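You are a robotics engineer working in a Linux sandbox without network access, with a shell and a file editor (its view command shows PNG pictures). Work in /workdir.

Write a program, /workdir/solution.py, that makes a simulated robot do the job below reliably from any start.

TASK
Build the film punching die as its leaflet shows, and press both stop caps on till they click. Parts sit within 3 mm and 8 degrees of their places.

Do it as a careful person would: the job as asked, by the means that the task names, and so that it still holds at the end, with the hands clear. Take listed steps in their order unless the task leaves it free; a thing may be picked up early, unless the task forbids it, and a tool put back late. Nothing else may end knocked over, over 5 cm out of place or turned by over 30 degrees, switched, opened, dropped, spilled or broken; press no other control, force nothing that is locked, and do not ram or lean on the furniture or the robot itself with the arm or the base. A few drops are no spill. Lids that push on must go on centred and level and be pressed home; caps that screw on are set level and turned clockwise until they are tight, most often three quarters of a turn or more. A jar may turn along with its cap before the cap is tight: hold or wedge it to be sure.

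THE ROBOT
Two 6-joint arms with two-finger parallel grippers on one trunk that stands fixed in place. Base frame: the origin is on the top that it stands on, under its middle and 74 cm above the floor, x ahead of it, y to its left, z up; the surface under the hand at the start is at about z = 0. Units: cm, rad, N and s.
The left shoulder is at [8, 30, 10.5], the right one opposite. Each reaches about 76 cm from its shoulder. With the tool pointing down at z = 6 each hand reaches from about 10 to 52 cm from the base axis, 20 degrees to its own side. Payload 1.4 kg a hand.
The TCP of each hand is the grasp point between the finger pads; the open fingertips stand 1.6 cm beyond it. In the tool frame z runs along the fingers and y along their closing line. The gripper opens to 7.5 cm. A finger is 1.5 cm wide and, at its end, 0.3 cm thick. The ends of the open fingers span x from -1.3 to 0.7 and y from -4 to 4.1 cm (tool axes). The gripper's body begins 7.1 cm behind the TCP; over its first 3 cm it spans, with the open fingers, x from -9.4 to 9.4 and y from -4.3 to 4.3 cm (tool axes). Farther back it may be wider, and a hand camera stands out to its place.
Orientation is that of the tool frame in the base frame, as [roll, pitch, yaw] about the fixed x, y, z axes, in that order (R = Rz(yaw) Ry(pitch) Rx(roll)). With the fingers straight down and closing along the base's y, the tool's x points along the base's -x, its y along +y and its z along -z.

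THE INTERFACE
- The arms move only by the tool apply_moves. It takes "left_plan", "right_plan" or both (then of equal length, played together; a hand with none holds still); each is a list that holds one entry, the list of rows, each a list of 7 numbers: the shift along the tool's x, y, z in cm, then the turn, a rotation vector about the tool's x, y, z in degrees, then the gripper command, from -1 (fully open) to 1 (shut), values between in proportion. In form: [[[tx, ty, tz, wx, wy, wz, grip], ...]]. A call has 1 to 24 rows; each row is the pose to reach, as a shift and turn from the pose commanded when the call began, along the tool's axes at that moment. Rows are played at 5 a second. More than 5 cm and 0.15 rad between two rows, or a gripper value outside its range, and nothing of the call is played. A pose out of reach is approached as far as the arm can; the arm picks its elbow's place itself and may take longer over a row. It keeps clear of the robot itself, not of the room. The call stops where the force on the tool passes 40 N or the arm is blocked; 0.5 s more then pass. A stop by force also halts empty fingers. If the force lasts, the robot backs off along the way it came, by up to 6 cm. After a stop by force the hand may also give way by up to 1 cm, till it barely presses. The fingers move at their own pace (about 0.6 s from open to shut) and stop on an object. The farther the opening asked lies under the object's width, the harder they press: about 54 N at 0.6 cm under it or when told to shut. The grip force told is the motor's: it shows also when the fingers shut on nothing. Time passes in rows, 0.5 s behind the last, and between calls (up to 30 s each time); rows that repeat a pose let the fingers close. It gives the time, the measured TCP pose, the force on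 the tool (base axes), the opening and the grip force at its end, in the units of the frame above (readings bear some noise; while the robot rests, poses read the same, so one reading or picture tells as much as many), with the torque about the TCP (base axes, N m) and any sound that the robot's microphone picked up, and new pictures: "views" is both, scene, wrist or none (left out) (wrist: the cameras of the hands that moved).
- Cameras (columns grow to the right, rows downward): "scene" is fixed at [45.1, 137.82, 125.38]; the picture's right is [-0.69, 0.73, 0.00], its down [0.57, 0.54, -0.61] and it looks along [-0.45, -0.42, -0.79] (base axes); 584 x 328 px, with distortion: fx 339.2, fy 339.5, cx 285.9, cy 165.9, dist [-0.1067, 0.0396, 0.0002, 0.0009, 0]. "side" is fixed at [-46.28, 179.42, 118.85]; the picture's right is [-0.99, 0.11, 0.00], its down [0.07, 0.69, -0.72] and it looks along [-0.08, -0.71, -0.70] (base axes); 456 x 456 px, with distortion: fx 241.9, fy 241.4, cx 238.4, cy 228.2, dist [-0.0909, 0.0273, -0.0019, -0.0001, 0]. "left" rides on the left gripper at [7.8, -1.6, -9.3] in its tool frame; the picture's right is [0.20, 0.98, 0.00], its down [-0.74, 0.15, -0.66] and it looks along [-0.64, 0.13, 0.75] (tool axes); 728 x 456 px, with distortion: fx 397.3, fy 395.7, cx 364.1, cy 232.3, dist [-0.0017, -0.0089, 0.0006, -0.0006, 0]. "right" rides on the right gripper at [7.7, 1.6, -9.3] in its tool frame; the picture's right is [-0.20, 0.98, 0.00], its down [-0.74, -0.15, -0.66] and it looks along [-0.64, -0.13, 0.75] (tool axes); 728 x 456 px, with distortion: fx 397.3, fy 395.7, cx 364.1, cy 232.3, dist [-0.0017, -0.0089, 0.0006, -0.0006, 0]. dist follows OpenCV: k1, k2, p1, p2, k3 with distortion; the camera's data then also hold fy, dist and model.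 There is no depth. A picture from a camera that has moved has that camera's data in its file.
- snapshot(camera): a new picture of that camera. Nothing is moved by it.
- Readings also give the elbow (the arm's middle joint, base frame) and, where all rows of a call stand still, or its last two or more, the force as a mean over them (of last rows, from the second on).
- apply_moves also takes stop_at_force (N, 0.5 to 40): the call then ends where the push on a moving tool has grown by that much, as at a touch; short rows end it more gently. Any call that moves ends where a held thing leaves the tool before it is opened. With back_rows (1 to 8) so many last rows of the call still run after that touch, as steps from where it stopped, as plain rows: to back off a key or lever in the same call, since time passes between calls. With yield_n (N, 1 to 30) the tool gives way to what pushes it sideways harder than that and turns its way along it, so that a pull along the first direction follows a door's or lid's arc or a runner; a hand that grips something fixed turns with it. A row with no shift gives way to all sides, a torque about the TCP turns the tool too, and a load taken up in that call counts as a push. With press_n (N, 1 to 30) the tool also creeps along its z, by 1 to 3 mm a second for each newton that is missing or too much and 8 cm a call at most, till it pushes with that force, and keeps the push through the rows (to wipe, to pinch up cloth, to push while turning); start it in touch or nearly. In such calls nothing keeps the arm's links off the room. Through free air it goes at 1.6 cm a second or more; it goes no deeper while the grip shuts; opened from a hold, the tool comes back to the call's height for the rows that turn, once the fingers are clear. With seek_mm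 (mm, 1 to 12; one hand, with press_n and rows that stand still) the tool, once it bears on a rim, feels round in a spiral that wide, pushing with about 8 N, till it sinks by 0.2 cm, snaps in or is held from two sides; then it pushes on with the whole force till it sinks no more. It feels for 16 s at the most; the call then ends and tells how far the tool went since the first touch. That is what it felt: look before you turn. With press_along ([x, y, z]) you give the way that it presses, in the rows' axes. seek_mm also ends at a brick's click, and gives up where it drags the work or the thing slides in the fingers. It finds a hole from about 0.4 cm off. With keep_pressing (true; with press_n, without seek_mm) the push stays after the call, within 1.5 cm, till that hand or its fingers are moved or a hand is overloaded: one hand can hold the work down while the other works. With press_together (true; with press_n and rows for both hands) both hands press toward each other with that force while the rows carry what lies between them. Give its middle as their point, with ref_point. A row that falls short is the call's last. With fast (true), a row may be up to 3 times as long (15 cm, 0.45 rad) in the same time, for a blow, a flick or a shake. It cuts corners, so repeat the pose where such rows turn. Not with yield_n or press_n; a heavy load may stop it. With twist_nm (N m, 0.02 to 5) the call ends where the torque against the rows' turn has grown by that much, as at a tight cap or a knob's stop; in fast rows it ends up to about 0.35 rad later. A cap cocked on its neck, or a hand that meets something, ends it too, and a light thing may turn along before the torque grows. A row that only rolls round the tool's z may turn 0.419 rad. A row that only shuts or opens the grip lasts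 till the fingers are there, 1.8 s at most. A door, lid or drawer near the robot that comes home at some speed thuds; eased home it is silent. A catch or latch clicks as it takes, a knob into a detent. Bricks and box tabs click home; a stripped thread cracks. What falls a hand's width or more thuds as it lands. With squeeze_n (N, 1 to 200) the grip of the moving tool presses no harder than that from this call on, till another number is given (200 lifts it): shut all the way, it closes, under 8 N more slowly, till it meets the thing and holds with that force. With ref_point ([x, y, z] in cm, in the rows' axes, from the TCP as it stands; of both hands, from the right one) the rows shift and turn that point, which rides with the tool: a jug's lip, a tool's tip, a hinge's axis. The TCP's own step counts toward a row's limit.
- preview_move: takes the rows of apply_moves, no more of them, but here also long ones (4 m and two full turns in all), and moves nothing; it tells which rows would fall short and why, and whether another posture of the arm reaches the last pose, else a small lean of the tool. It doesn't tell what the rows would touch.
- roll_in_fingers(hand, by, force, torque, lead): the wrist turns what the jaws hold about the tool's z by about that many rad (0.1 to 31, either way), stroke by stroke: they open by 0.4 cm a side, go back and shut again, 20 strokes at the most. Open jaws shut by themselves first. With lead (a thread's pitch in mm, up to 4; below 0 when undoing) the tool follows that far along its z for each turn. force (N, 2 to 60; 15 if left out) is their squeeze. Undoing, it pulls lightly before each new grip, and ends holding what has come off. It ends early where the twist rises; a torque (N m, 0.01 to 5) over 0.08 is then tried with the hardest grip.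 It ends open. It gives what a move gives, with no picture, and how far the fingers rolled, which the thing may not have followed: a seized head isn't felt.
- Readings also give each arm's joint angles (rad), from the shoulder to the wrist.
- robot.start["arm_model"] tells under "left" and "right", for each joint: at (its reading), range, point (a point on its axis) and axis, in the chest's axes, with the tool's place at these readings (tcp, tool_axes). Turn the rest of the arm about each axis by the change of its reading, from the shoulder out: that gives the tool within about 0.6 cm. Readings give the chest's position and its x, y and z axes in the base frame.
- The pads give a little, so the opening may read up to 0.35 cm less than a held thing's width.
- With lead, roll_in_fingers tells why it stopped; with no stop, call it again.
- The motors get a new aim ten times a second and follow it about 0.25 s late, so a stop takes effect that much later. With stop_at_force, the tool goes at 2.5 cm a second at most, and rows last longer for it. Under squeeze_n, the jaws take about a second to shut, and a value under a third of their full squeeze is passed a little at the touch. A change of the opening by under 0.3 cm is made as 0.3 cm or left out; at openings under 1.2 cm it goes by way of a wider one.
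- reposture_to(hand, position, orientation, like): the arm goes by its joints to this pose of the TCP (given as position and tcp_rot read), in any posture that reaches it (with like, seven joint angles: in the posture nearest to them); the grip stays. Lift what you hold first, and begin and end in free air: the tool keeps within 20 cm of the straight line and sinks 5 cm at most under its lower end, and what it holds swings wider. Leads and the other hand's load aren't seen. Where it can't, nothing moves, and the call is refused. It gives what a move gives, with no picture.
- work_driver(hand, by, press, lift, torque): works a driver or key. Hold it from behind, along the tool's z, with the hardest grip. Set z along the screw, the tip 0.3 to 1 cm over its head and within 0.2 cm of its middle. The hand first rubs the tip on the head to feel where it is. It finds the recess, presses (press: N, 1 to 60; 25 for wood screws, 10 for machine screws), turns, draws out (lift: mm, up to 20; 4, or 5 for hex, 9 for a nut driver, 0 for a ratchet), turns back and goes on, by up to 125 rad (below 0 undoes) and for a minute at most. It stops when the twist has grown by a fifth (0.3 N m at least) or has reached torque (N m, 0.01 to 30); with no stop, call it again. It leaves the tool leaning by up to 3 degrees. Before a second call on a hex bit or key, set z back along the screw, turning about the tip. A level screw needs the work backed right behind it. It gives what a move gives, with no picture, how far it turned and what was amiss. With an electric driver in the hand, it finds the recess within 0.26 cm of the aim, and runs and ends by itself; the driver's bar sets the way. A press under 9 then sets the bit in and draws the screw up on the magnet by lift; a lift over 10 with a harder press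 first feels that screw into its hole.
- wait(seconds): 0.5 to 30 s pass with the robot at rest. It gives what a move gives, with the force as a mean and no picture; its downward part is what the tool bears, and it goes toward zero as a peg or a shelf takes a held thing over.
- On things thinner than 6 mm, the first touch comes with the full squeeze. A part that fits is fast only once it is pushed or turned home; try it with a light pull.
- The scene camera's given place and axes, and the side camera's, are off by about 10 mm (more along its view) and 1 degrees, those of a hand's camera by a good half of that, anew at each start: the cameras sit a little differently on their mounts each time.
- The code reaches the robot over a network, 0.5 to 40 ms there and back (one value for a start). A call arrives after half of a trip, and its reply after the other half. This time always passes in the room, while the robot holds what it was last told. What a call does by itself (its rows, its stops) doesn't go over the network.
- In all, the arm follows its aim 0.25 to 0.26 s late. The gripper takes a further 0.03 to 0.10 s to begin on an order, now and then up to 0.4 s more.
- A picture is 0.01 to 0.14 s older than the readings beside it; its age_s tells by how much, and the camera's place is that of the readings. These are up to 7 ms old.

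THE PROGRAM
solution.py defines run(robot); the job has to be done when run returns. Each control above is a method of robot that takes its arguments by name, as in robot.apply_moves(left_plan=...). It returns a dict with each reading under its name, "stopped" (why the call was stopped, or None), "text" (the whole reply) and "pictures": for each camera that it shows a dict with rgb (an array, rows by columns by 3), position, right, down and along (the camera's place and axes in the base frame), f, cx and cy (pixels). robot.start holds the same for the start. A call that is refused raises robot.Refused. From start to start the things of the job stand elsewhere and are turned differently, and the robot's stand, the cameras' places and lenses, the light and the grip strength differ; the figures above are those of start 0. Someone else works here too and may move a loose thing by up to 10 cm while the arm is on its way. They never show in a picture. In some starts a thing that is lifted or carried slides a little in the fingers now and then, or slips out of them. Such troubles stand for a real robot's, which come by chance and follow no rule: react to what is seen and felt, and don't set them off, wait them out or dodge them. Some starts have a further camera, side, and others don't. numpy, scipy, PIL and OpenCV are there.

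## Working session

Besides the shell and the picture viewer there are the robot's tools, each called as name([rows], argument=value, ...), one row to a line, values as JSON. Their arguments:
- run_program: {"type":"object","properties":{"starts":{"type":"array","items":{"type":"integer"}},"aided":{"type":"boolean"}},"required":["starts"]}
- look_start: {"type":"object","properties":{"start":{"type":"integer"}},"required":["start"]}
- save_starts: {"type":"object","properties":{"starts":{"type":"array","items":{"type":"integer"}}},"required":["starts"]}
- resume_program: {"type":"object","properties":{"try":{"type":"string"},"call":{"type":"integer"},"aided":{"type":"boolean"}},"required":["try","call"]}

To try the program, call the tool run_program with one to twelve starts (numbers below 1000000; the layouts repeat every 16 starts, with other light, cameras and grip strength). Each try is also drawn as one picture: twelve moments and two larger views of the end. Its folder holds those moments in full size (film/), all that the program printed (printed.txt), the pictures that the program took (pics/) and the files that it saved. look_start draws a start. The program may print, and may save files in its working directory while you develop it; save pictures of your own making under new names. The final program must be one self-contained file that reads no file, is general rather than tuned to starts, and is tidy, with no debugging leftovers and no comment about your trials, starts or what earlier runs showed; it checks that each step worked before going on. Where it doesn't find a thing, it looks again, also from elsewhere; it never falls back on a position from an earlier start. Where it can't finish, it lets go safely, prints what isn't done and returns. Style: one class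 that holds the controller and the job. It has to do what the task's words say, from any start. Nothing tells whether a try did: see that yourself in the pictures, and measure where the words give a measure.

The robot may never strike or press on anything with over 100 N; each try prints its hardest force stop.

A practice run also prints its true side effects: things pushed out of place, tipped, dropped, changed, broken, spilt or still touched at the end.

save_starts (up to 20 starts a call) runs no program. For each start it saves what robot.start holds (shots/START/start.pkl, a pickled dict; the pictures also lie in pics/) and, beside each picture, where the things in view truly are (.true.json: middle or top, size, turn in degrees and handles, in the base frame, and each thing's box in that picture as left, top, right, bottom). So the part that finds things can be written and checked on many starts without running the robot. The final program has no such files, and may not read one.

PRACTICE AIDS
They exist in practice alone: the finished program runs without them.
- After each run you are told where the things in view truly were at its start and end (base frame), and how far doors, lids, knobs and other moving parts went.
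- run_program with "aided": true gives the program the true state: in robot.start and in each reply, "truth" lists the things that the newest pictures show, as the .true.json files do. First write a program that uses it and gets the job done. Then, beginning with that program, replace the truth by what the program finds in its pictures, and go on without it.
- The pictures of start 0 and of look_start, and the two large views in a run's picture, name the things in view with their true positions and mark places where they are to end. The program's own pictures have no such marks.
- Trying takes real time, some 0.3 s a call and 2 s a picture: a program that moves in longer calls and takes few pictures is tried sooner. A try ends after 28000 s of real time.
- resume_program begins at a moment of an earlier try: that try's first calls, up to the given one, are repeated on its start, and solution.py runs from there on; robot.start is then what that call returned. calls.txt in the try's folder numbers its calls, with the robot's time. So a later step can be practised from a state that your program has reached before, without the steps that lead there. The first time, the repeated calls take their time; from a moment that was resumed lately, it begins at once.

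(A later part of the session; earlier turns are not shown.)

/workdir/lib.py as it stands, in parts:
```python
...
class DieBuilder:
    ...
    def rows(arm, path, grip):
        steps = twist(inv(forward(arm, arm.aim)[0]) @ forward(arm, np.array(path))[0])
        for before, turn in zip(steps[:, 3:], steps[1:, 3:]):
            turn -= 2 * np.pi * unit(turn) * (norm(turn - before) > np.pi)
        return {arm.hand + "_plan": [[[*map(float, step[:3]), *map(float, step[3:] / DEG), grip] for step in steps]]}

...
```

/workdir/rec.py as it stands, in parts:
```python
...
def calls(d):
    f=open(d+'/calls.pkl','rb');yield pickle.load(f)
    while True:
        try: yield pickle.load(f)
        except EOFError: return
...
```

```bash
cd /workdir; cat > t25.py <<'E'
import sys,glob;from rec import *
from lib import *
np.set_printoptions(precision=2,suppress=True,linewidth=220)
d=glob.glob('runs/'+sys.argv[1]+'*')[0];a,b=map(int,sys.argv[2].split('-'))
for i,c in enumerate(calls(d)):
    if a<=i<=b and c[0]=='apply_moves':
        h='left' if 'left_plan' in c[1] else 'right';r=c[2];rows=np.array(c[1][h+'_plan'][0])
        print(i,len(rows),rows[-1],{k:v for k,v in c[1].items() if k not in(h+'_plan','views')},'->',np.array(r[h+'_position']),np.array(r[h+'_tcp_rot']),np.array(r[h+'_ft_force']),'t',r['time_s'],'w',r[h+'_gripper_width'])
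        for l in r['text'].split('\n'):
            if l and not l.startswith(('left_','right_','chest','time_s','left joints','right joints','stops so far')): print('      ',l[:260])
    if i>b: break
E
python3 t25.py 031_start230 728-749
```

```text
728 21 [-2.05  0.    3.42  0.2   0.01  0.2   1.  ] {'stop_at_force': 10} -> [27.47 13.23  9.22] [-3.11 -0.55  0.51] [-0.7  0.7 -0.2] t 966.7 w 1.91
       stopped in row 15 (left hand): the force on the tool changed by as much as was asked; the commanded pose now lies on the row's line, as far along as the tool got
729 14 [-1.31  0.01  2.08  0.66 -0.45  0.11  1.  ] {'stop_at_force': 10} -> [27.48 13.21  9.22] [-3.11 -0.56  0.51] [-0.5  0.1 -0.8] t 968.8 w 1.91
       stopped in row 8 (left hand): the force on the tool changed by as much as was asked; the commanded pose now lies on the row's line, as far along as the tool got
731 23 [-3.23  0.08  5.15  0.58 -1.12 -0.22  1.  ] {'stop_at_force': 20} -> [27.47 13.21  9.2 ] [-3.11 -0.59  0.5 ] [-2.1  1.5 -0.2] t 971.8 w 1.91
       stopped in row 12 (left hand): the force on the tool changed by as much as was asked; the commanded pose now lies on the row's line, as far along as the tool got
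733 23 [-4.76  0.14  7.12  0.93 -2.72 -0.72  1.  ] {'stop_at_force': 30} -> [27.48 13.2   8.91] [-3.11 -0.66  0.46] [ 0.5  2.6 -0.5] t 975.1 w 1.91
       heard: snap
       stopped in row 13 (left hand): the force on the tool changed by as much as was asked; the commanded pose now lies on the row's line, as far along as the tool got
734 23 [-5.13  0.08  6.5   2.33 -7.19 -2.28  1.  ] {'stop_at_force': 30} -> [27.46 13.19  9.02] [-3.1  -0.7   0.44] [-1.   0.6  0.2] t 978.1 w 1.91
       heard: pop
       stopped in row 13 (left hand): the force on the tool changed by as much as was asked; the commanded pose now lies on the row's line, as far along as the tool got
736 23 [-6.89  0.23  8.12  2.36 -9.61 -3.16  1.  ] {'stop_at_force': 39} -> [27.5  13.22  8.97] [-3.08 -0.76  0.41] [-0.5  2.2  2.2] t 981.4 w 1.91
       stopped in row 14 (left hand): the force on the tool passed its limit at 46 N (the readings are from after the stop); the commanded pose is now the measured one
738 4 [ 0.   -0.    0.   -0.   -0.    0.    0.28] {} -> [27.53 13.25  8.89] [-3.09 -0.76  0.42] [-2.   1.4  2.5] t 983.1 w 2.71
739 6 [ 1.56 -0.1  -1.58  0.2  -0.14 -0.46  0.28] {} -> [27.46 13.25 10.38] [-3.08 -0.75  0.42] [ 0.2 -3.2 -0.1] t 984.8 w 2.71
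740 2 [ 0.33  0.01 -0.26 -0.63  0.69 -0.05  0.28] {} -> [27.51 13.3  10.59] [-3.09 -0.75  0.43] [-0.7 -0.4 -0.6] t 985.7 w 2.71
742 4 [ 0.63  0.14 -1.04 -0.02  0.02 -0.    0.28] {'stop_at_force': 15} -> [27.53 13.14 11.86] [-3.08 -0.75  0.42] [ 0.3  1.1 -1.6] t 987.1 w 2.71
743 2 [-0.23  0.06 -0.09 -0.25 -0.   -0.3   0.28] {'stop_at_force': 15} -> [27.36 12.99 11.98] [-3.09 -0.75  0.43] [ 0.3 -0.5  0.2] t 988.0 w 2.71
744 4 [ 0. -0.  0.  0. -0. -0.  1.] {} -> [27.35 12.97 12.  ] [-3.1  -0.74  0.43] [ 1.6 -1.2 -0.2] t 989.9 w 0.0
745 3 [-0.65  0.01  0.68  0.48  0.15  0.22  1.  ] {'stop_at_force': 15} -> [27.28 13.02 11.09] [-3.08 -0.75  0.43] [-0.3  1.8  1.3] t 991.0 w 0.0
746 23 [-8.06  0.48  8.3  -0.25 -0.07  0.1   1.  ] {'stop_at_force': 39} -> [29.28 11.3   5.05] [ 3.08 -0.96  0.46] [-0.4  1.3  1. ] t 996.1 w 0.0
       stopped in row 22 (left hand): the force on the tool passed its limit at 48 N (the readings are from after the stop); the commanded pose is now the measured one
747 24 [ -5.09  -2.58   2.26   5.1  -11.94   1.3    1.  ] {'stop_at_force': 39} -> [29.06 11.56  4.15] [ 3.11 -0.91  0.45] [-1.5 -1.6 24.2] t 1001.4 w 0.0
748 1 [ 0.  0. -0. -0.  0.  0.  1.] {'stop_at_force': 39} -> [29.07 11.52  4.16] [ 3.1  -0.91  0.45] [-1.  -1.2 24. ] t 1002.1 w 0.0
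749 4 [ 3.87  1.96 -2.89 -4.29  9.35 -1.16  1.  ] {} -> [29.15 11.27  4.48] [ 3.09 -0.92  0.46] [3.2 3.9 3.1] t 1003.4 w 0.0
```

```bash
cd /workdir; ls; wc -l src/*.py
```

```text
__pycache__
ba.py
ba2.py
ba3.py
build.py
cal.py
crop.py
dbg.py
dd.py
dev.py
dv.py
e1.py
e2.py
e3.py
e4.py
e5.py
e6.py
ed.py
edge.py
edit1.py
edit2.py
edit3.py
fallback1.py
g1.pkl
g2.pkl
geom.py
kfit.py
kin.py
lg
lib.py
mont.py
o0.txt
o1.txt
offers0.pkl
offers1.pkl
pics
poses9.pkl
raw.py
rec.py
replay.py
rp.py
runs
shots
show.py
slides.py
sm.py
solution.py
src
src_old1
src_old2
src_old3
src_old4
src_old5
src_old6
start0
stub.py
t.py
t10.py
t11.py
t12.py
t13.py
t14.py
t15.py
t16.py
t17.py
t18.py
t19.py
t2.py
t20.py
t21.py
t22.py
t23.py
t24.py
t25.py
t3.py
t4.py
t5.py
t6.py
t7.py
t8.py
t9.py
tools_list.py
top.pkl
tplan.py
truth.pkl
v
vis.py
   67 src/a_head.py
  289 src/b_shapes.py
  208 src/c_vision.py
  133 src/d_arm.py
   66 src/d_grasps.py
  355 src/e_control.py
  223 src/f_plan.py
  381 src/g_job.py
 1722 total
```

```bash
cd /workdir; cat src/e_control.py
```

```text
# ---------------------------------------------------------------- the controller and the job

HOME = np.array([0.0, -0.3, 1.62, 1.44, 1.57, 0.0])
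TRAVEL = np.array([-0.1, 1.7, 1.44, 1.57])
# Views from above: the side that the camera looks to, and the arm's heading (inward is positive).
SWEEP = ((1, -0.2), (1, 0.4), (1, 0.85), (-1, 1.15), (-1, 0.6), (-1, 0.0))
OUTER_SWEEP = ((-1, -0.6), (-1, -1.2), (1, -1.5), (1, -0.85))
# How far each search for a part shifts the stations' headings.
VEERS = (0, 0, 0.25, -0.25, 0)
MARKS = ("base", "rack", "die plate", "guide plate", "top plate")
TIGHT = ("dowel", "cap")
GOOD_FIT, FAIR_FIT = 0.75, 0.55
ROUNDS, TAPS = 18, 14
REGRASP_COST = 4.0
MOST_FORCE = 39


def overhead(side, heading):
    return HOME + (heading, 0, 0, 0, -0.43 * side, 1.9 * side)


def grip_for(opening):
    return float(np.clip(1 - opening / 3.75, -1, 1))


def caught(off):
    """About how likely a guide's lead-in is to catch a part that comes down so far off its middle."""
    return np.exp(-0.5 * np.square(norm(off[..., :2]) / 0.1))


def nearest_alike(name, pose, to):
    """Of the poses in which a thing looks the same, the one turned most like another."""
    turned = yaw_of(inv(pose) @ to)
    step = 2 * np.pi / KINDS[name].turns if KINDS[name].turns else 1e-9
    return pose @ flat(0, 0, np.rint(turned / step) * step)


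class Setback(Exception):
    """Something went amiss that a new attempt may mend."""


class DieBuilder:
    def __init__(self, robot):
        self.robot = robot
        self.arms = {hand: new_arm(robot.start, hand) for hand in HANDS}
        self.things, self.sightings, self.blanks, self.clicked, self.base = [], [], [], False, None
        self.random, self.whim = np.random.default_rng(0), 0.0
        self.read(robot.start)
        for hand, arm in self.arms.items():
            arm.hand, arm.aim, arm.grip, arm.held, arm.bench, arm.stations = hand, arm.joints, -1.0, None, None, {}
            arm.is_down = False
            arm.view = new_view(robot.start["pictures"][hand])
            arm.mount = inv(forward(arm, arm.joints)[0]) @ arm.view.given

    # ------------------------------------------------------------ moving

    def read(self, reply):
        self.reply = reply
        for sound in re.findall(r"snap|click|pop", " ".join(re.findall(r"heard.*", reply.get("text", "")))):
            self.clicked = sound != "pop"
        for hand, arm in self.arms.items():
            if hand + "_position" in reply:
                pose = frame(Rotation.from_euler("xyz", reply[hand + "_tcp_rot"]).as_matrix(), reply[hand + "_position"])
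                arm.joints = inverse(arm, pose, np.array(reply[hand + "_joint angles"])[JOINTS], arm.low - 0.1, arm.high + 0.1)[0]
                arm.opening, arm.force = reply[hand + "_gripper_width"], np.array(reply[hand + "_ft_force"])

    @staticmethod
    def rows(arm, path, grip):
        steps = twist(inv(forward(arm, arm.aim)[0]) @ forward(arm, np.array(path))[0])
        for before, turn in zip(steps[:, 3:], steps[1:, 3:]):
            turn -= 2 * np.pi * unit(turn) * (norm(turn - before) > np.pi)
        return {arm.hand + "_plan": [[[*map(float, step[:3]), *map(float, step[3:] / DEG), grip] for step in steps]]}

    def play(self, arm, path, **options):
        """Plays a list of joint angles, one a row. True if the arm was not stopped on the way."""
        for first in range(0, len(path), 24):
            part = path[first:first + 24]
            self.read(self.robot.apply_moves(**self.rows(arm, part, arm.grip), views="none", **options))
            stopped = self.reply["stopped"] or "out of reach" in self.reply["text"]
            arm.aim = arm.joints if stopped else part[-1]
            if arm.held and arm.opening < arm.width - 0.4:
                thing, arm.held = arm.held, None
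                thing.state, thing.pose = "lost", self.tool(arm) @ arm.hold
                raise Setback(f"the {thing.kind.part} slipped out of the fingers")
            if stopped:
                return False
        return True

    @staticmethod
    def swing(arm, start, end, pace=1.0):
        """Rows that turn the joints evenly from start to end, easing in and out."""
        poses = forward(arm, np.linspace(start, end, 21))[0]
        steps = twist(inv(poses[:-1]) @ poses[1:])
        count = int(20 * 1.3 * max(norm(steps[:, :3]).max() / 4.8, norm(steps[:, 3:]).max() / 0.145) / pace) + 1
        speed = np.minimum(1, np.minimum(np.arange(count) + 1, count - np.arange(count)) / (1 + min(3, count // 4)))
        return [start + (end - start) * part for part in np.cumsum(speed) / speed.sum()]

    @staticmethod
    def line(arm, start, end, step=1.5):
        """Rows that take the tool straight from start to end."""
        first, last = forward(arm, np.array([start, end]))[0]
        whole = twist(inv(first) @ last)
        parts = np.linspace(0, 1, int(max(norm(whole[:3]) / step, norm(whole[3:]) / 0.08)) + 2)[1:]
        poses = np.array([first @ untwist(whole * part) for part in parts])
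        return list(inverse(arm, poses, start + np.outer(parts, end - start), arm.low - 0.1, arm.high + 0.1)[0])

    def open_to(self, arm, opening, **options):
        arm.grip = grip_for(opening)
        self.play(arm, [arm.aim] * 4, **options)

    def tool(self, arm):
        return true_tool(arm, arm.joints)

    def move(self, arm, tool, step=1.0, **options):
        """Moves straight to a tool pose, allowing for how far the arm now rests from its aim."""
        aim = np.clip(arm.aim + joints_for(arm, tool, arm.joints)[0] - arm.joints, arm.low + 0.005, arm.high - 0.005)
        return self.play(arm, self.line(arm, arm.aim, aim, step) + [aim], **options)

    def settle(self, arm, tool, within=0.08, tries=3):
        """Moves warily to a tool pose and corrects till the readings agree with it."""
        for _ in range(tries):
            self.move(arm, tool, 0.5, stop_at_force=15)
            off = twist(inv(self.tool(arm)) @ tool)
            if norm(off[:3]) < within and norm(off[3:]) < within / 8:
                return
        if norm(off[:3]) > 0.9:
            raise Setback("the hand does not get to its place")

    def press(self, arm, tool, force, slack=0.35):
        """Pushes down to a tool pose with a force. The joints' friction may pass for a touch, so it pushes again till the
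        hand gets no further, and somewhat harder while the hand is more than the slack too high. True if it met something."""
        most = min(force + 10, MOST_FORCE)
        for _ in range(6):
            before, deep = self.tool(arm)[2, 3], shift(z=-1 - force / 4) @ tool
            if self.move(arm, deep, max(0.2, (before - deep[2, 3]) / 21), stop_at_force=force):
                break
            if before - self.tool(arm)[2, 3] < 0.12:
                if self.tool(arm)[2, 3] < tool[2, 3] + slack or force >= most:
                    break
                force = min(force + 5, most)
        met = "force" in (self.reply["stopped"] or "")
        self.relax(arm)
        return met

    def relax(self, arm):
        """Takes off the pressure that is left where the aim lies far beyond the hand."""
        if norm(np.subtract(*forward(arm, np.array([arm.aim, arm.joints]))[0][:, :3, 3])) > 1.5:
            self.play(arm, self.line(arm, arm.aim, arm.joints))

    def lift(self, arm, rise):
        """Rises straight up."""
        tool = shift(z=rise) @ self.tool(arm)
        aim = np.clip(joints_for(arm, shift(z=0.4) @ tool, arm.joints)[0], arm.low + 0.005, arm.high - 0.005)
        path = self.line(arm, arm.aim, arm.joints) + self.line(arm, arm.joints, aim, 0.6) + [aim]
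        if self.play(arm, path) and self.tool(arm)[2, 3] < tool[2, 3] - 0.2:
            self.move(arm, tool, 0.6)

    def make_way(self, arm):
        for other in self.arms.values():
            if other is not arm and abs(other.aim[0]) > 0.05:
                self.play(other, self.swing(other, other.aim, HOME))

    def come_down(self, arm, tool, rise):
        """From the travel posture to a rise over a tool pose."""
        self.make_way(arm)
        travel, overhead, near, _ = self.way_down(arm, tool, rise)
        arm.is_down = True
        if not self.play(arm, self.swing(arm, arm.aim, travel) + self.swing(arm, travel, overhead, 0.7) + self.swing(arm, overhead, near, 0.4) + [near]):
            raise Setback("the arm was stopped on its way")
        self.move(arm, shift(z=rise) @ tool)

    def go_up(self, arm, rise=0.0):
        """Straight up by a rise, and on to the travel posture."""
        if arm.is_down:
            travel, overhead, _, _ = self.way_down(arm, self.tool(arm), rise)
            if rise and self.tool(arm)[2, 3] < 14:
                self.lift(arm, rise)
            arm.is_down = not self.play(arm, self.swing(arm, arm.aim, overhead, 0.4) + self.swing(arm, overhead, travel, 0.7))

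    # ------------------------------------------------------------ looking

    def look(self, arm):
        """A picture of the resting hand's camera, with the place that the calibration gives it."""
        view = new_view(self.robot.snapshot(camera=arm.hand)["pictures"][arm.hand])
        view.hand, view.joints, view.opening, view.labels = arm.hand, arm.joints, arm.opening, None
        view.riders = [(hand_shape(arm.opening + 0.6 * bool(arm.held)), np.eye(4))] + ([(arm.held.kind.shape, arm.hold)] if arm.held else [])
        self.settle_view(view)
        return view

    def settle_view(self, view):
        view.tool = true_tool(self.arms[view.hand], view.joints)
        view.camera = view.tool @ self.arms[view.hand].mount

    def labelled(self, view):
        if view.labels is None:
            arm = self.arms[view.hand]
            view.labels = colour_labels(view, arm.bench, [(shape, inv(arm.mount) @ pose) for shape, pose in view.riders])
        return view, view.camera

    def sight(self, view, movers, without=()):
        """What fit takes: these shapes in a view, with the hand and the other things in front of them."""
        riders = view.riders[:1] if any(t.state == "held" for t in without) else view.riders
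        blockers = [(shape, view.tool @ pose) for shape, pose in riders]
        blockers += [(t.kind.shape, t.pose) for t in self.things if t.state not in ("held", "lost") and all(t is not other for other in without)
                     and min(norm(t.pose[:2, 3] - pose[:2, 3]) for _, pose in movers) < 22]
        return view, view.camera, movers, blockers

    def fit_thing(self, view, name, pose, spread, without=()):
        found = fit([self.sight(view, [(KINDS[name].shape, pose)], without)], pose, np.array(spread))
        found.pose = found.move @ pose
        return found

    def named(self, name, state=None):
        return [t for t in self.things if t.kind.part == name and state in (None, t.state)]

    def add_thing(self, name, pose, state="loose"):
        self.things.append(Bag(name=name, kind=KINDS[name], pose=pose, state=state, mark=Bag(pose=pose), on=None, set_down=False, troubles=0))
        return self.things[-1]

    def note_sighting(self, view, thing, found):
        self.sightings.append(new_sighting(self.arms[view.hand], view, view.camera, thing.mark, found.pose, found.info))

    def recalibrate(self):
        """Fits the arms and marks anew; what sits on the base or the rack goes along with it."""
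        calibrate(self.arms, self.sightings)
        for thing in self.things:
            if thing.name in MARKS and thing.state in ("fixed", "loose") and thing.mark:
                for rider in self.things:
                    if rider.on is thing:
                        rider.pose = thing.mark.pose @ inv(thing.pose) @ rider.pose
                thing.pose = thing.mark.pose

    # ------------------------------------------------------------ the survey

    def sweep(self, arm, stations, first=True):
        """Pictures from above. The first ones are kept, and show the fingers open and shut in turn."""
        views = []
        for k, station in enumerate(stations):
            self.make_way(arm)
            arm.grip, goal = -1.0 if first and k % 2 == 0 else 1.0, overhead(*station)
            if self.play(arm, self.swing(arm, arm.aim, goal) + [goal] * 2):
                views.append(self.look(arm))
                views[-1].older = arm.stations.get(station)
                if first:
                    arm.stations[station] = views[-1]
        return views

    def find_mount(self, arm, views):
        """Finds where the camera sits on the hand from the outline of the fingers, open and shut."""
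        mount = inv(forward(arm, views[0].joints)[0]) @ views[0].given
        sights = []
        for group in ([v for v in views if v.opening > 5], [v for v in views if v.opening < 5]):
            mean = Bag(lens=group[0].lens, rgb=np.mean([v.rgb for v in group], 0))
            sights.append((mean, mount, [(finger_outline(np.mean([v.opening for v in group])), np.eye(4))], []))
        best = max((fit(sights, mount, np.array([0.7] * 3 + [0.6 * DEG] * 3), seed) for seed in range(3)), key=lambda found: found.share)
        arm.mount, arm.bench = inv(best.move) @ mount, bench_colour(views)

    def spot_marks(self, views, names=MARKS):
        """Seeks large things in each view by itself. A plate that was dropped may lie aslant on something."""
        spotted = []
        for view in views:
            self.settle_view(view)
            grid = new_grid((0, view.camera[1, 3] - 36), (60, view.camera[1, 3] + 36), 0.4)
            for name in names:
                kind = KINDS[name]
                chart = colour_map([self.labelled(view)], kind.colour, grid, kind.top, 0.55)
                fits = [self.fit_thing(view, name, flat(x, y, yaw + flip), (0.5, 0.5, 1.2, 0.06, 0.06, 0.04), self.things)
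                        for _, x, y, yaw in find_outline(chart, grid, kind.outline, kind.turns, 2, 1.05) for flip in (0, np.pi)[:3 - kind.turns]]
                found = max(fits, key=lambda f: f.share * (f.count > 90), default=None)
                if found and found.share > GOOD_FIT + 0.03 and found.count > 90:
                    spotted.append(Bag(view=view, name=name, share=found.share, pose=found.pose))
        for spot in sorted(spotted, key=lambda spot: -spot.share):
            present = [t for t in self.things if t.state != "lost"]
            thing = next((t for t in present if t.name == spot.name), None)
            pose = nearest_alike(spot.name, spot.pose, thing.pose if thing else np.eye(4))
            if any(t is not thing and t.state == "loose" and norm(t.pose[:2, 3] - pose[:2, 3]) < 2.5 for t in present):
                continue
            thing = thing or self.add_thing(spot.name, flat(*pose[:2, 3], yaw_of(pose)), "fixed" if spot.name in MARKS[:2] else "loose")
            if self.base and (pose[2, 3] > 0.8 or pose[2, 2] < np.cos(5 * DEG)):
                thing.pose, thing.mark = pose, None
            elif thing.mark:
                self.note_sighting(spot.view, thing, self.fit_thing(spot.view, spot.name, pose, (0.05, 0.05, 0.1, 0.005, 0.005, 0.005), self.things))

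    def measure_marks(self, view, slack=1.0):
        """Notes where a view shows the large things whose places are known."""
        for thing in self.things:
            if thing.name in MARKS and thing.state in ("fixed", "loose") and thing.mark and norm(thing.pose[:2, 3] - view.camera[:2, 3]) < 45:
                found = self.fit_thing(view, thing.name, thing.pose, slack * np.array([0.3, 0.3, 0.3, 0.012, 0.012, 0.012]), [thing])
                if found.share > GOOD_FIT and found.count > 70:
                    self.note_sighting(view, thing, found)

    def bench_beyond(self, arm, station, views):
        """Whether the views show bench under and beyond the place of the hand at a station."""
        place = forward(arm, overhead(*station))[0][:2, 3]
        place = place + 7 * unit(place - arm.points[0, :2])
        return colour_map([self.labelled(v) for v in views], "bench", new_grid(place - 6, place + 6, 0.5), 0).mean() > 0

    def survey(self, veer):
        """Looks over the bench with both hands and calibrates them on what they see."""
        views = {}
        for arm in self.arms.values():
            self.play(arm, self.swing(arm, arm.aim, HOME))
        for hand, arm in self.arms.items():
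            views[hand] = self.sweep(arm, [(side, min(heading + veer, 1.15)) for side, heading in SWEEP])
            if arm.bench is None:
                self.find_mount(arm, views[hand])
            self.spot_marks(views[hand])
        for hand, arm in self.arms.items():
            if any(np.sign(arm.points[0, 1]) * base.pose[1, 3] > 15 for base in self.named("base")):
                for station in OUTER_SWEEP:
                    if not self.bench_beyond(arm, station, views[hand]):
                        break
                    views[hand] += self.sweep(arm, [station])
                self.spot_marks(views[hand][len(SWEEP):])
        views = sum(views.values(), [])
        if self.sightings:
            self.recalibrate()
            self.sightings = []
            for view in views:
                self.settle_view(view)
                self.measure_marks(view, 1.5)
            self.recalibrate()
        for view in views:
            self.settle_view(view)
        return views

    # ------------------------------------------------------------ finding the parts

    def candidates(self, name, views):
        """Places where the views show such a part standing free on the bench: (merit, pose)."""
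        kind, sights, spotted, out = KINDS[name], [self.labelled(view) for view in views], [], []
        for view, camera in sights:
            grid = new_grid((0, camera[1, 3] - 33), (62, camera[1, 3] + 33), 0.15)
            chart = colour_map([(view, camera)], kind.colour, grid, kind.top)
            spotted += [Bag(view=view, score=score, pose=flat(*place)) for score, *place in find_outline(chart, grid, kind.outline, kind.turns, 6)]
        while spotted:
            best = max(spotted, key=lambda spot: spot.score)
            near = [norm(spot.pose[:2, 3] - best.pose[:2, 3]) < 1.5 for spot in spotted]
            group, spotted = ([spot for spot, close in zip(spotted, near) if close == side] for side in (True, False))
            top = carry(best.pose, [(0, 0, kind.top)])
            watchers = sum(in_sight(view, camera, top, self.sight(view, [(kind.shape, best.pose)])[3])[0]
                           and abs(top[0, 1] - camera[1, 3]) < 31 for view, camera in sights)
            support = sum(spot.score for spot in group) / max(watchers, len(group))
            grid = new_grid(top[0, :2] - 14, top[0, :2] + 14, 0.4)
            around = carry(best.pose, np.c_[kind.outline + 1.5 * unit(kind.outline), np.zeros(len(kind.outline))])[None, :, :2]
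            if support < 0.6 or sample(colour_map(sights, "bench", grid, 0.5), (around - grid.low) / grid.cell).mean() < -0.3:
                continue
            fits = [self.fit_thing(spot.view, name, spot.pose, (0.2, 0.2, 0.3, 0.004, 0.004, 0.08 if kind.turns else 1e-3)) for spot in group]
            weights = [1e-6 + found.count * found.share ** 4 for found in fits]
            place = np.average([found.pose[:2, 3] for found in fits], 0, weights)
            share = np.average([found.share for found in fits], weights=[1 + found.count for found in fits])
            out.append((support / 2 + share, flat(*place, yaw_of(fits[np.argmax(weights)].pose))))
        return out
```

```bash
cd /workdir; cat src/f_plan.py
```

```text
    def missing(self, name):
        return len(self.named(name)) - len(self.named(name, "lost")) < PARTS.count(name)

    def blanks_near(self, place):
        return sum(norm(blank - place[:2]) < 1.5 for blank in self.blanks)

    def find_parts(self, views, leeway=0.0):
        """Adds the missing parts that the views show standing."""
        wanted = list(filter(self.missing, dict.fromkeys(PARTS)))
        self.spot_marks(views, [name for name in wanted if name in MARKS])
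        offers = [(merit - 0.15 * self.blanks_near(pose[:, 3]), name, pose) for name in wanted if name not in MARKS for merit, pose in self.candidates(name, views)]
        for merit, name, pose in sorted(offers, key=lambda offer: -offer[0]):
            least = (1.38 if KINDS[name].colour == "pale" else 1.15) - leeway
            if merit > least and self.missing(name) and self.clearance(pose[None, :3, 3] + 0.3 * UP, None) > 0.4:
                self.add_thing(name, pose)

    def find_changes(self, views):
        """Places on the bench or on a large thing where something lies that was not there at first, the clearest first."""
        grid = new_grid((0, -80), (64, 80), 0.25)
        floors, layers = np.zeros(grid.size[::-1], np.float32), []
        present = [t for t in self.things if t.state not in ("held", "lost")]
        for thing in sorted((t for t in present if t.name in MARKS), key=lambda t: t.pose[2, 3] + t.kind.top):
            paint(grid, floors, thing.kind.outline, thing.pose, float(thing.pose[2, 3] + thing.kind.top))
        for view in (view for view in views if view.older):
            self.settle_view(view.older)
            layers.append((view, news_in(self.labelled(view)[0], self.labelled(view.older)[0])))
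            for thing in (t for t in present if t.state == "seated" or t.set_down or t.name not in MARKS):
                pixels, seen = project(view, view.camera, carry(thing.pose, thing.kind.shape.corners))
                if seen.any():
                    hull = cv2.convexHull(np.rint(pixels).astype(np.int32))
                    cv2.polylines(cv2.fillConvexPoly(layers[-1][1], hull, (0, 0)), [hull], True, (0, 0), 9)
        chart, found = np.zeros_like(floors), []
        for z in np.unique(floors) if layers else ():
            total = sum(from_above(view, view.camera, layer, grid, z + 0.6) for view, layer in layers)
            chart = np.where(floors == z, total[..., 0] / np.maximum(total[..., 1], 1.5), chart)
        chart = cv2.GaussianBlur(chart, (0, 0), 0.6 / grid.cell)
        while chart.max() > 0.2:
            patches = cv2.connectedComponents((chart > chart.max() / 2).astype(np.uint8))[1]
            patch = patches == patches.flat[chart.argmax()]
            row, column = np.argwhere(patch).mean(0)
            place = np.r_[grid.low + grid.cell * np.array([column, row]), np.median(floors[patch])]
            if self.over_clutter(place) > 0:
                found.append((chart.max() / 2 ** self.blanks_near(place), place))
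            chart[cv2.dilate(patch.astype(np.uint8), np.ones((9, 9))) > 0] = 0
        return [place for strength, place in sorted(found, key=lambda offer: -offer[0]) if strength > 0.2]

    def map_clutter(self, views):
        """Heights that the things which are not of this job may have: no higher than the lowest
        point through which bench is seen, and no steeper than a leaflet on its stand."""
        grid = new_grid((-10, -90), (80, 90), 0.5)
        sights = [self.labelled(view) for view in views]

        def bench_through(z):
            seen = sum(from_above(view, camera, (view.labels == 1).astype(np.float32), grid, z) for view, camera in sights)
            return cv2.morphologyEx((seen > 0.8).astype(np.uint8), cv2.MORPH_OPEN, np.ones((2, 2)))

        free = bench_through(0)
        for thing in self.things:
            paint(grid, free, thing.kind.outline + 2.5 * unit(thing.kind.outline), thing.pose, 1)
        free = cv2.morphologyEx(free, cv2.MORPH_CLOSE, np.ones((4, 4)))
        inland = grid.cell * cv2.distanceTransform(1 - free, cv2.DIST_L2, 5)
        grid.heights = np.where(free, -9, np.minimum(1.5 + 2 * inland, 27)).astype(np.float32)
        for z in (9, 7, 5, 3):
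            grid.heights[(bench_through(z) > 0) & (grid.heights > z)] = z
        self.clutter = grid

    # ------------------------------------------------------------ planning

    def over_clutter(self, points):
        cells = np.clip(np.rint((points[..., :2] - self.clutter.low) / self.clutter.cell).astype(int), 0, np.array(self.clutter.size) - 1)
        return points[..., 2] - self.clutter.heights[cells[..., 1], cells[..., 0]]

    def clearance(self, points, without):
        """The least gap between each set of points and the known things."""
        gaps, middle = np.full(points.shape[:-1], 3.0), points.reshape(-1, 3).mean(0)
        for thing in self.things:
            if thing is not without and thing.state not in ("held", "lost") and norm(thing.pose[:2, 3] - middle[:2]) < 28:
                low = points[..., 2] < carry(thing.pose, thing.kind.shape.corners)[:, 2].max() + 0.75
                gaps[low] = np.minimum(gaps[low], gap_to(thing.kind.shape, thing.pose, points[low]))
        return gaps.min(-1)

    def rate(self, arm, thing, grasps, pose, rise, slack, spot, allowed=True):
        """For each grasp of a part at a pose, the tool's pose and a cost: low where the arm is at ease there and
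        a rise higher, the fingers have room to open by the slack, and the camera sees the spot."""
        tools, openings = pose @ grasps.poses, np.minimum(grasps.widths + 2 * slack, 7.5)
        costs = np.where(allowed, grasps.costs + np.square(norm(tools[:, :2, 3] - arm.points[0, :2]) / 35), np.inf)
        chosen = np.flatnonzero(costs < np.inf)
        joints, miss = joints_for(arm, np.array([tools[chosen], shift(z=rise) @ tools[chosen]]))
        margin = np.minimum(joints - arm.low, arm.high - joints).min((0, 2))
        costs[chosen] += np.where((miss.max(0) < 0.05) & (margin > 0.04), 0.1 / np.maximum(margin, 0.04), np.inf)
        chosen = np.flatnonzero(costs < np.inf)
        if len(chosen):
            hands = {opening: hand_points(opening) for opening in set(openings)}
            points = np.array([carry(tools[k], hands[openings[k]]) for k in chosen])
            gap = np.minimum(self.clearance(points, thing), 4 * points[:, hands[openings[0]][:, 2] < -3, 2].min(-1) - 1)
            costs[chosen] += np.where(gap > 0.12, 0.6 / np.maximum(gap, 0.12), np.inf) + 0.7 * np.maximum(0, 2 - self.over_clutter(points).min(-1))
            tall = [t for t in self.things if t is not thing and t.state in ("fixed", "seated") and norm(t.pose[:2, 3] - spot[:2]) < 16]
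            ring = spot + np.c_[circle(0, 0, 0.5, 6), np.full(6, 0.1)]
            for k in chosen[costs[chosen] < np.inf] if tall else ():
                eye = (tools[k] @ arm.mount)[:3, 3] + UP * rise / 2
                costs[k] += 2 * np.any([hidden(t.kind.shape, t.pose, eye, ring) for t in tall], 0).mean()
        costs += self.whim * self.random.random(len(costs))
        return Bag(arm=arm, alike=grasps.alike, tools=tools, openings=openings, costs=costs, rises=np.full(len(costs), rise), tried=set(), spot=None, then=None)

    def rate_pick(self, arm, thing, pose):
        """Beside a small part the fingers first feel for the bench, where the hand has room down there."""
        grasps, spot = GRASPS[thing.name], pose[:3, 3] + UP * 0.7 * thing.kind.top
        rated = self.rate(arm, thing, grasps, pose, OVER_PARTS - grasps.height, 0.7, spot)
        rated.feels = feels = np.zeros(len(rated.costs), bool)
        if (thing.on or thing).name not in MARKS:
            deep = self.rate(arm, thing, grasps, shift(z=0.15 - grasps.height) @ pose, OVER_PARTS - 0.15, 0.7, spot)
            feels |= deep.costs < np.inf
            rated.costs = np.where(feels, deep.costs, rated.costs + 4)
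            rated.tools[feels], rated.rises[feels] = deep.tools[feels], deep.rises[feels]
        return rated

    def rate_seat(self, arm, thing, pose, rise):
        return self.rate(arm, thing, GRASPS[thing.name], pose, rise + 0.8, 0.35, pose[:3, 3] + UP * (rise if thing.name not in MARKS else 9))

    def rate_spot(self, arm, thing, spot, righting=False):
        """Rates setting a part down on the bench, as it is or turned a quarter toward upright."""
        grasps, pose = GRASPS[thing.name], spot @ righted(thing.kind) if righting else spot
        rated = self.rate(arm, thing, grasps, pose, OVER_PARTS, 0.7, spot[:3, 3] + UP * 9, grasps.righting | (not righting))
        rated.spot, rated.then = pose, thing.kind.then if righting else thing.name
        return rated

    @staticmethod
    def way_down(arm, tool, rise):
        """Joint angles from the travel posture down to a tool pose: travel, overhead, a rise over it, there."""
        there = joints_for(arm, tool)[0]
        near = joints_for(arm, shift(z=rise) @ tool, there)[0]
        outward = (tool[:3, 3] - arm.points[0]) * (1, 1, 0)
        axis = np.cross(UP, unit(outward))
        place = (tool[:3, 3] + unit(outward) * max(0, 13 - norm(outward))) * (1, 1, 0) + UP * max(15.0, tool[2, 3] + rise + 1.5)
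        joints, miss = joints_for(arm, np.array([frame(frame(-lean * axis)[:3, :3] @ tool[:3, :3], place) for lean in np.arange(0, 0.9, 0.05)]), near)
        overhead = joints[np.argmin(np.maximum(miss, 0.05) + 30 * np.maximum(0, np.maximum(arm.low - joints, joints - arm.high).max(-1) + 0.03))]
        travel = np.r_[min(overhead[0], 1.05), TRAVEL, np.clip(overhead[5], -1.9, 1.9)]
        return [travel, np.clip(overhead, arm.low + 0.03, arm.high - 0.03), near, there]

    def passable(self, rated, k):
        """Whether the arm gets to a grasp without meeting itself; with little room to spare, it costs more."""
        if k in rated.tried:
            return True
        rated.tried.add(k)
        arm, tool = rated.arm, rated.tools[k]
        self.make_way(arm)
        stops = [arm.aim] + self.way_down(arm, tool, rated.rises[k])
        path = [joints for a, b, count in zip(stops, stops[1:], (6, 4, 6, 2)) for joints in np.linspace(a, b, count + 1)[1:]]
        for room, more in ((1.2, 2.5), (0.4, np.inf)):
            around = joints_for(arm, np.array([shift(x, y, -room / 2) @ tool for x, y in circle(0, 0, room, 6)]), stops[-1])[0]
            if "short" not in self.robot.preview_move(**self.rows(arm, path + list(around), grip_for(rated.openings[k])))["text"]:
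                return room > 1
            rated.costs[k] += more
        return False

    def best_pair(self, pairs, checked=True):
        """Of rated picks and places, the cheapest two that one grasp joins."""
        while pairs:
            totals = np.array([np.where(place.alike, pick.costs[:, None] + place.costs, np.inf) for pick, place in pairs])
            which, i, j = np.unravel_index(totals.argmin(), totals.shape)
            pick, place = pairs[which]
            if totals.min() == np.inf:
                break
            if not checked or self.passable(pick, i) and self.passable(place, j):
                return Bag(arm=pick.arm, cost=totals.min(), grasp=i, pick=pick, place=place, regrasp=j)
        return None

    def free_spots(self, thing, righting=False):
        """Poses in which a part can be set down on the bench, with room round it. Righting needs the arm stretched further."""
        base, turns = self.base.pose, 1 if righting else thing.kind.turns
        outline = circle(0, 0, 3.0) if righting else thing.kind.outline + 1.0 * unit(thing.kind.outline)
        rim = np.c_[outline, np.full(len(outline), 0.3)]
        rim = np.vstack([np.linspace(a, b, 1 + int(norm(b - a)), endpoint=False) for a, b in zip(rim, np.roll(rim, 1, 0))] + [[(0, 0, 0.3)]])
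        yaws = np.arange(0, 2 * np.pi / turns, np.pi / 6) if turns else [0.0]
        hands = {min(self.arms.values(), key=lambda arm: norm(arm.points[0, :2] - pose[:2, 3])).hand for pose in (base, thing.pose)}
        offers = []
        for x in np.arange(14, 47, 2.0):
            for y in base[1, 3] + np.arange(-36, 31, 2.0):
                poses = np.array([flat(x, y, yaw) for yaw in yaws])
                points = np.array([carry(pose, rim) for pose in poses])
                gaps = np.where(self.over_clutter(points).min(-1) > 0, self.clearance(points, thing), -1)
                strain = max(abs(norm(self.arms[hand].points[0, :2] - (x, y)) - (36 if righting else 28)) for hand in hands)
                if gaps.max() > 0.5:
                    offers.append((strain / 6 - gaps.mean(), poses[gaps > 0.5]))
        spots = []
        for _, poses in sorted(offers, key=lambda offer: offer[0]):
            if len(spots) < (10 if righting else 6) and all(norm(poses[0, :2, 3] - other[0, :2, 3]) > 5 for other in spots):
                spots.append(poses)
        return [pose for poses in spots for pose in poses]

    def plan(self, thing, seat, rise):
        """How to bring a part to its seat (a fallen one: to a spot where it is righted), or where no grasp
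        does that well, to a spot on the bench from which one does."""
        def pairs_from(pose):
            picks = {hand: self.rate_pick(arm, thing, pose) for hand, arm in self.arms.items()}
            return [(picks[place.arm.hand], place) for place in places], picks.values()

        places = []
        spots = self.free_spots(thing, True) if thing.kind.then else None
        for arm in self.arms.values():
            rated = [self.rate_seat(arm, thing, seat, rise)] if spots is None else [self.rate_spot(arm, thing, spot, True) for spot in spots]
            places += sorted(rated, key=lambda place: place.costs.min())[:8]
        pairs, picks = pairs_from(thing.pose)
        direct = self.best_pair(pairs)
        if direct and (thing.set_down or thing.on or thing.kind.then
                       or direct.cost < min(pick.costs.min() for pick in picks) + min(place.costs.min() for place in places) + REGRASP_COST):
            return direct
        ways = [Bag(there=[(pick, self.rate_spot(pick.arm, thing, spot)) for pick in picks if pick.costs.min() < np.inf], onward=pairs_from(spot)[0])
                for spot in self.free_spots(thing)]

        def cost(way, checked=False):
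            legs = [self.best_pair(pairs, checked) for pairs in (way.there, way.onward)]
            return sum(leg.cost for leg in legs) if all(legs) else np.inf

        while ways:
            way = min(ways, key=cost)
            hoped = cost(way)
            if not hoped < (direct.cost + REGRASP_COST / 2 if direct else np.inf):
                break
            if cost(way, True) <= hoped:
                return self.best_pair(way.there)
        return direct
```

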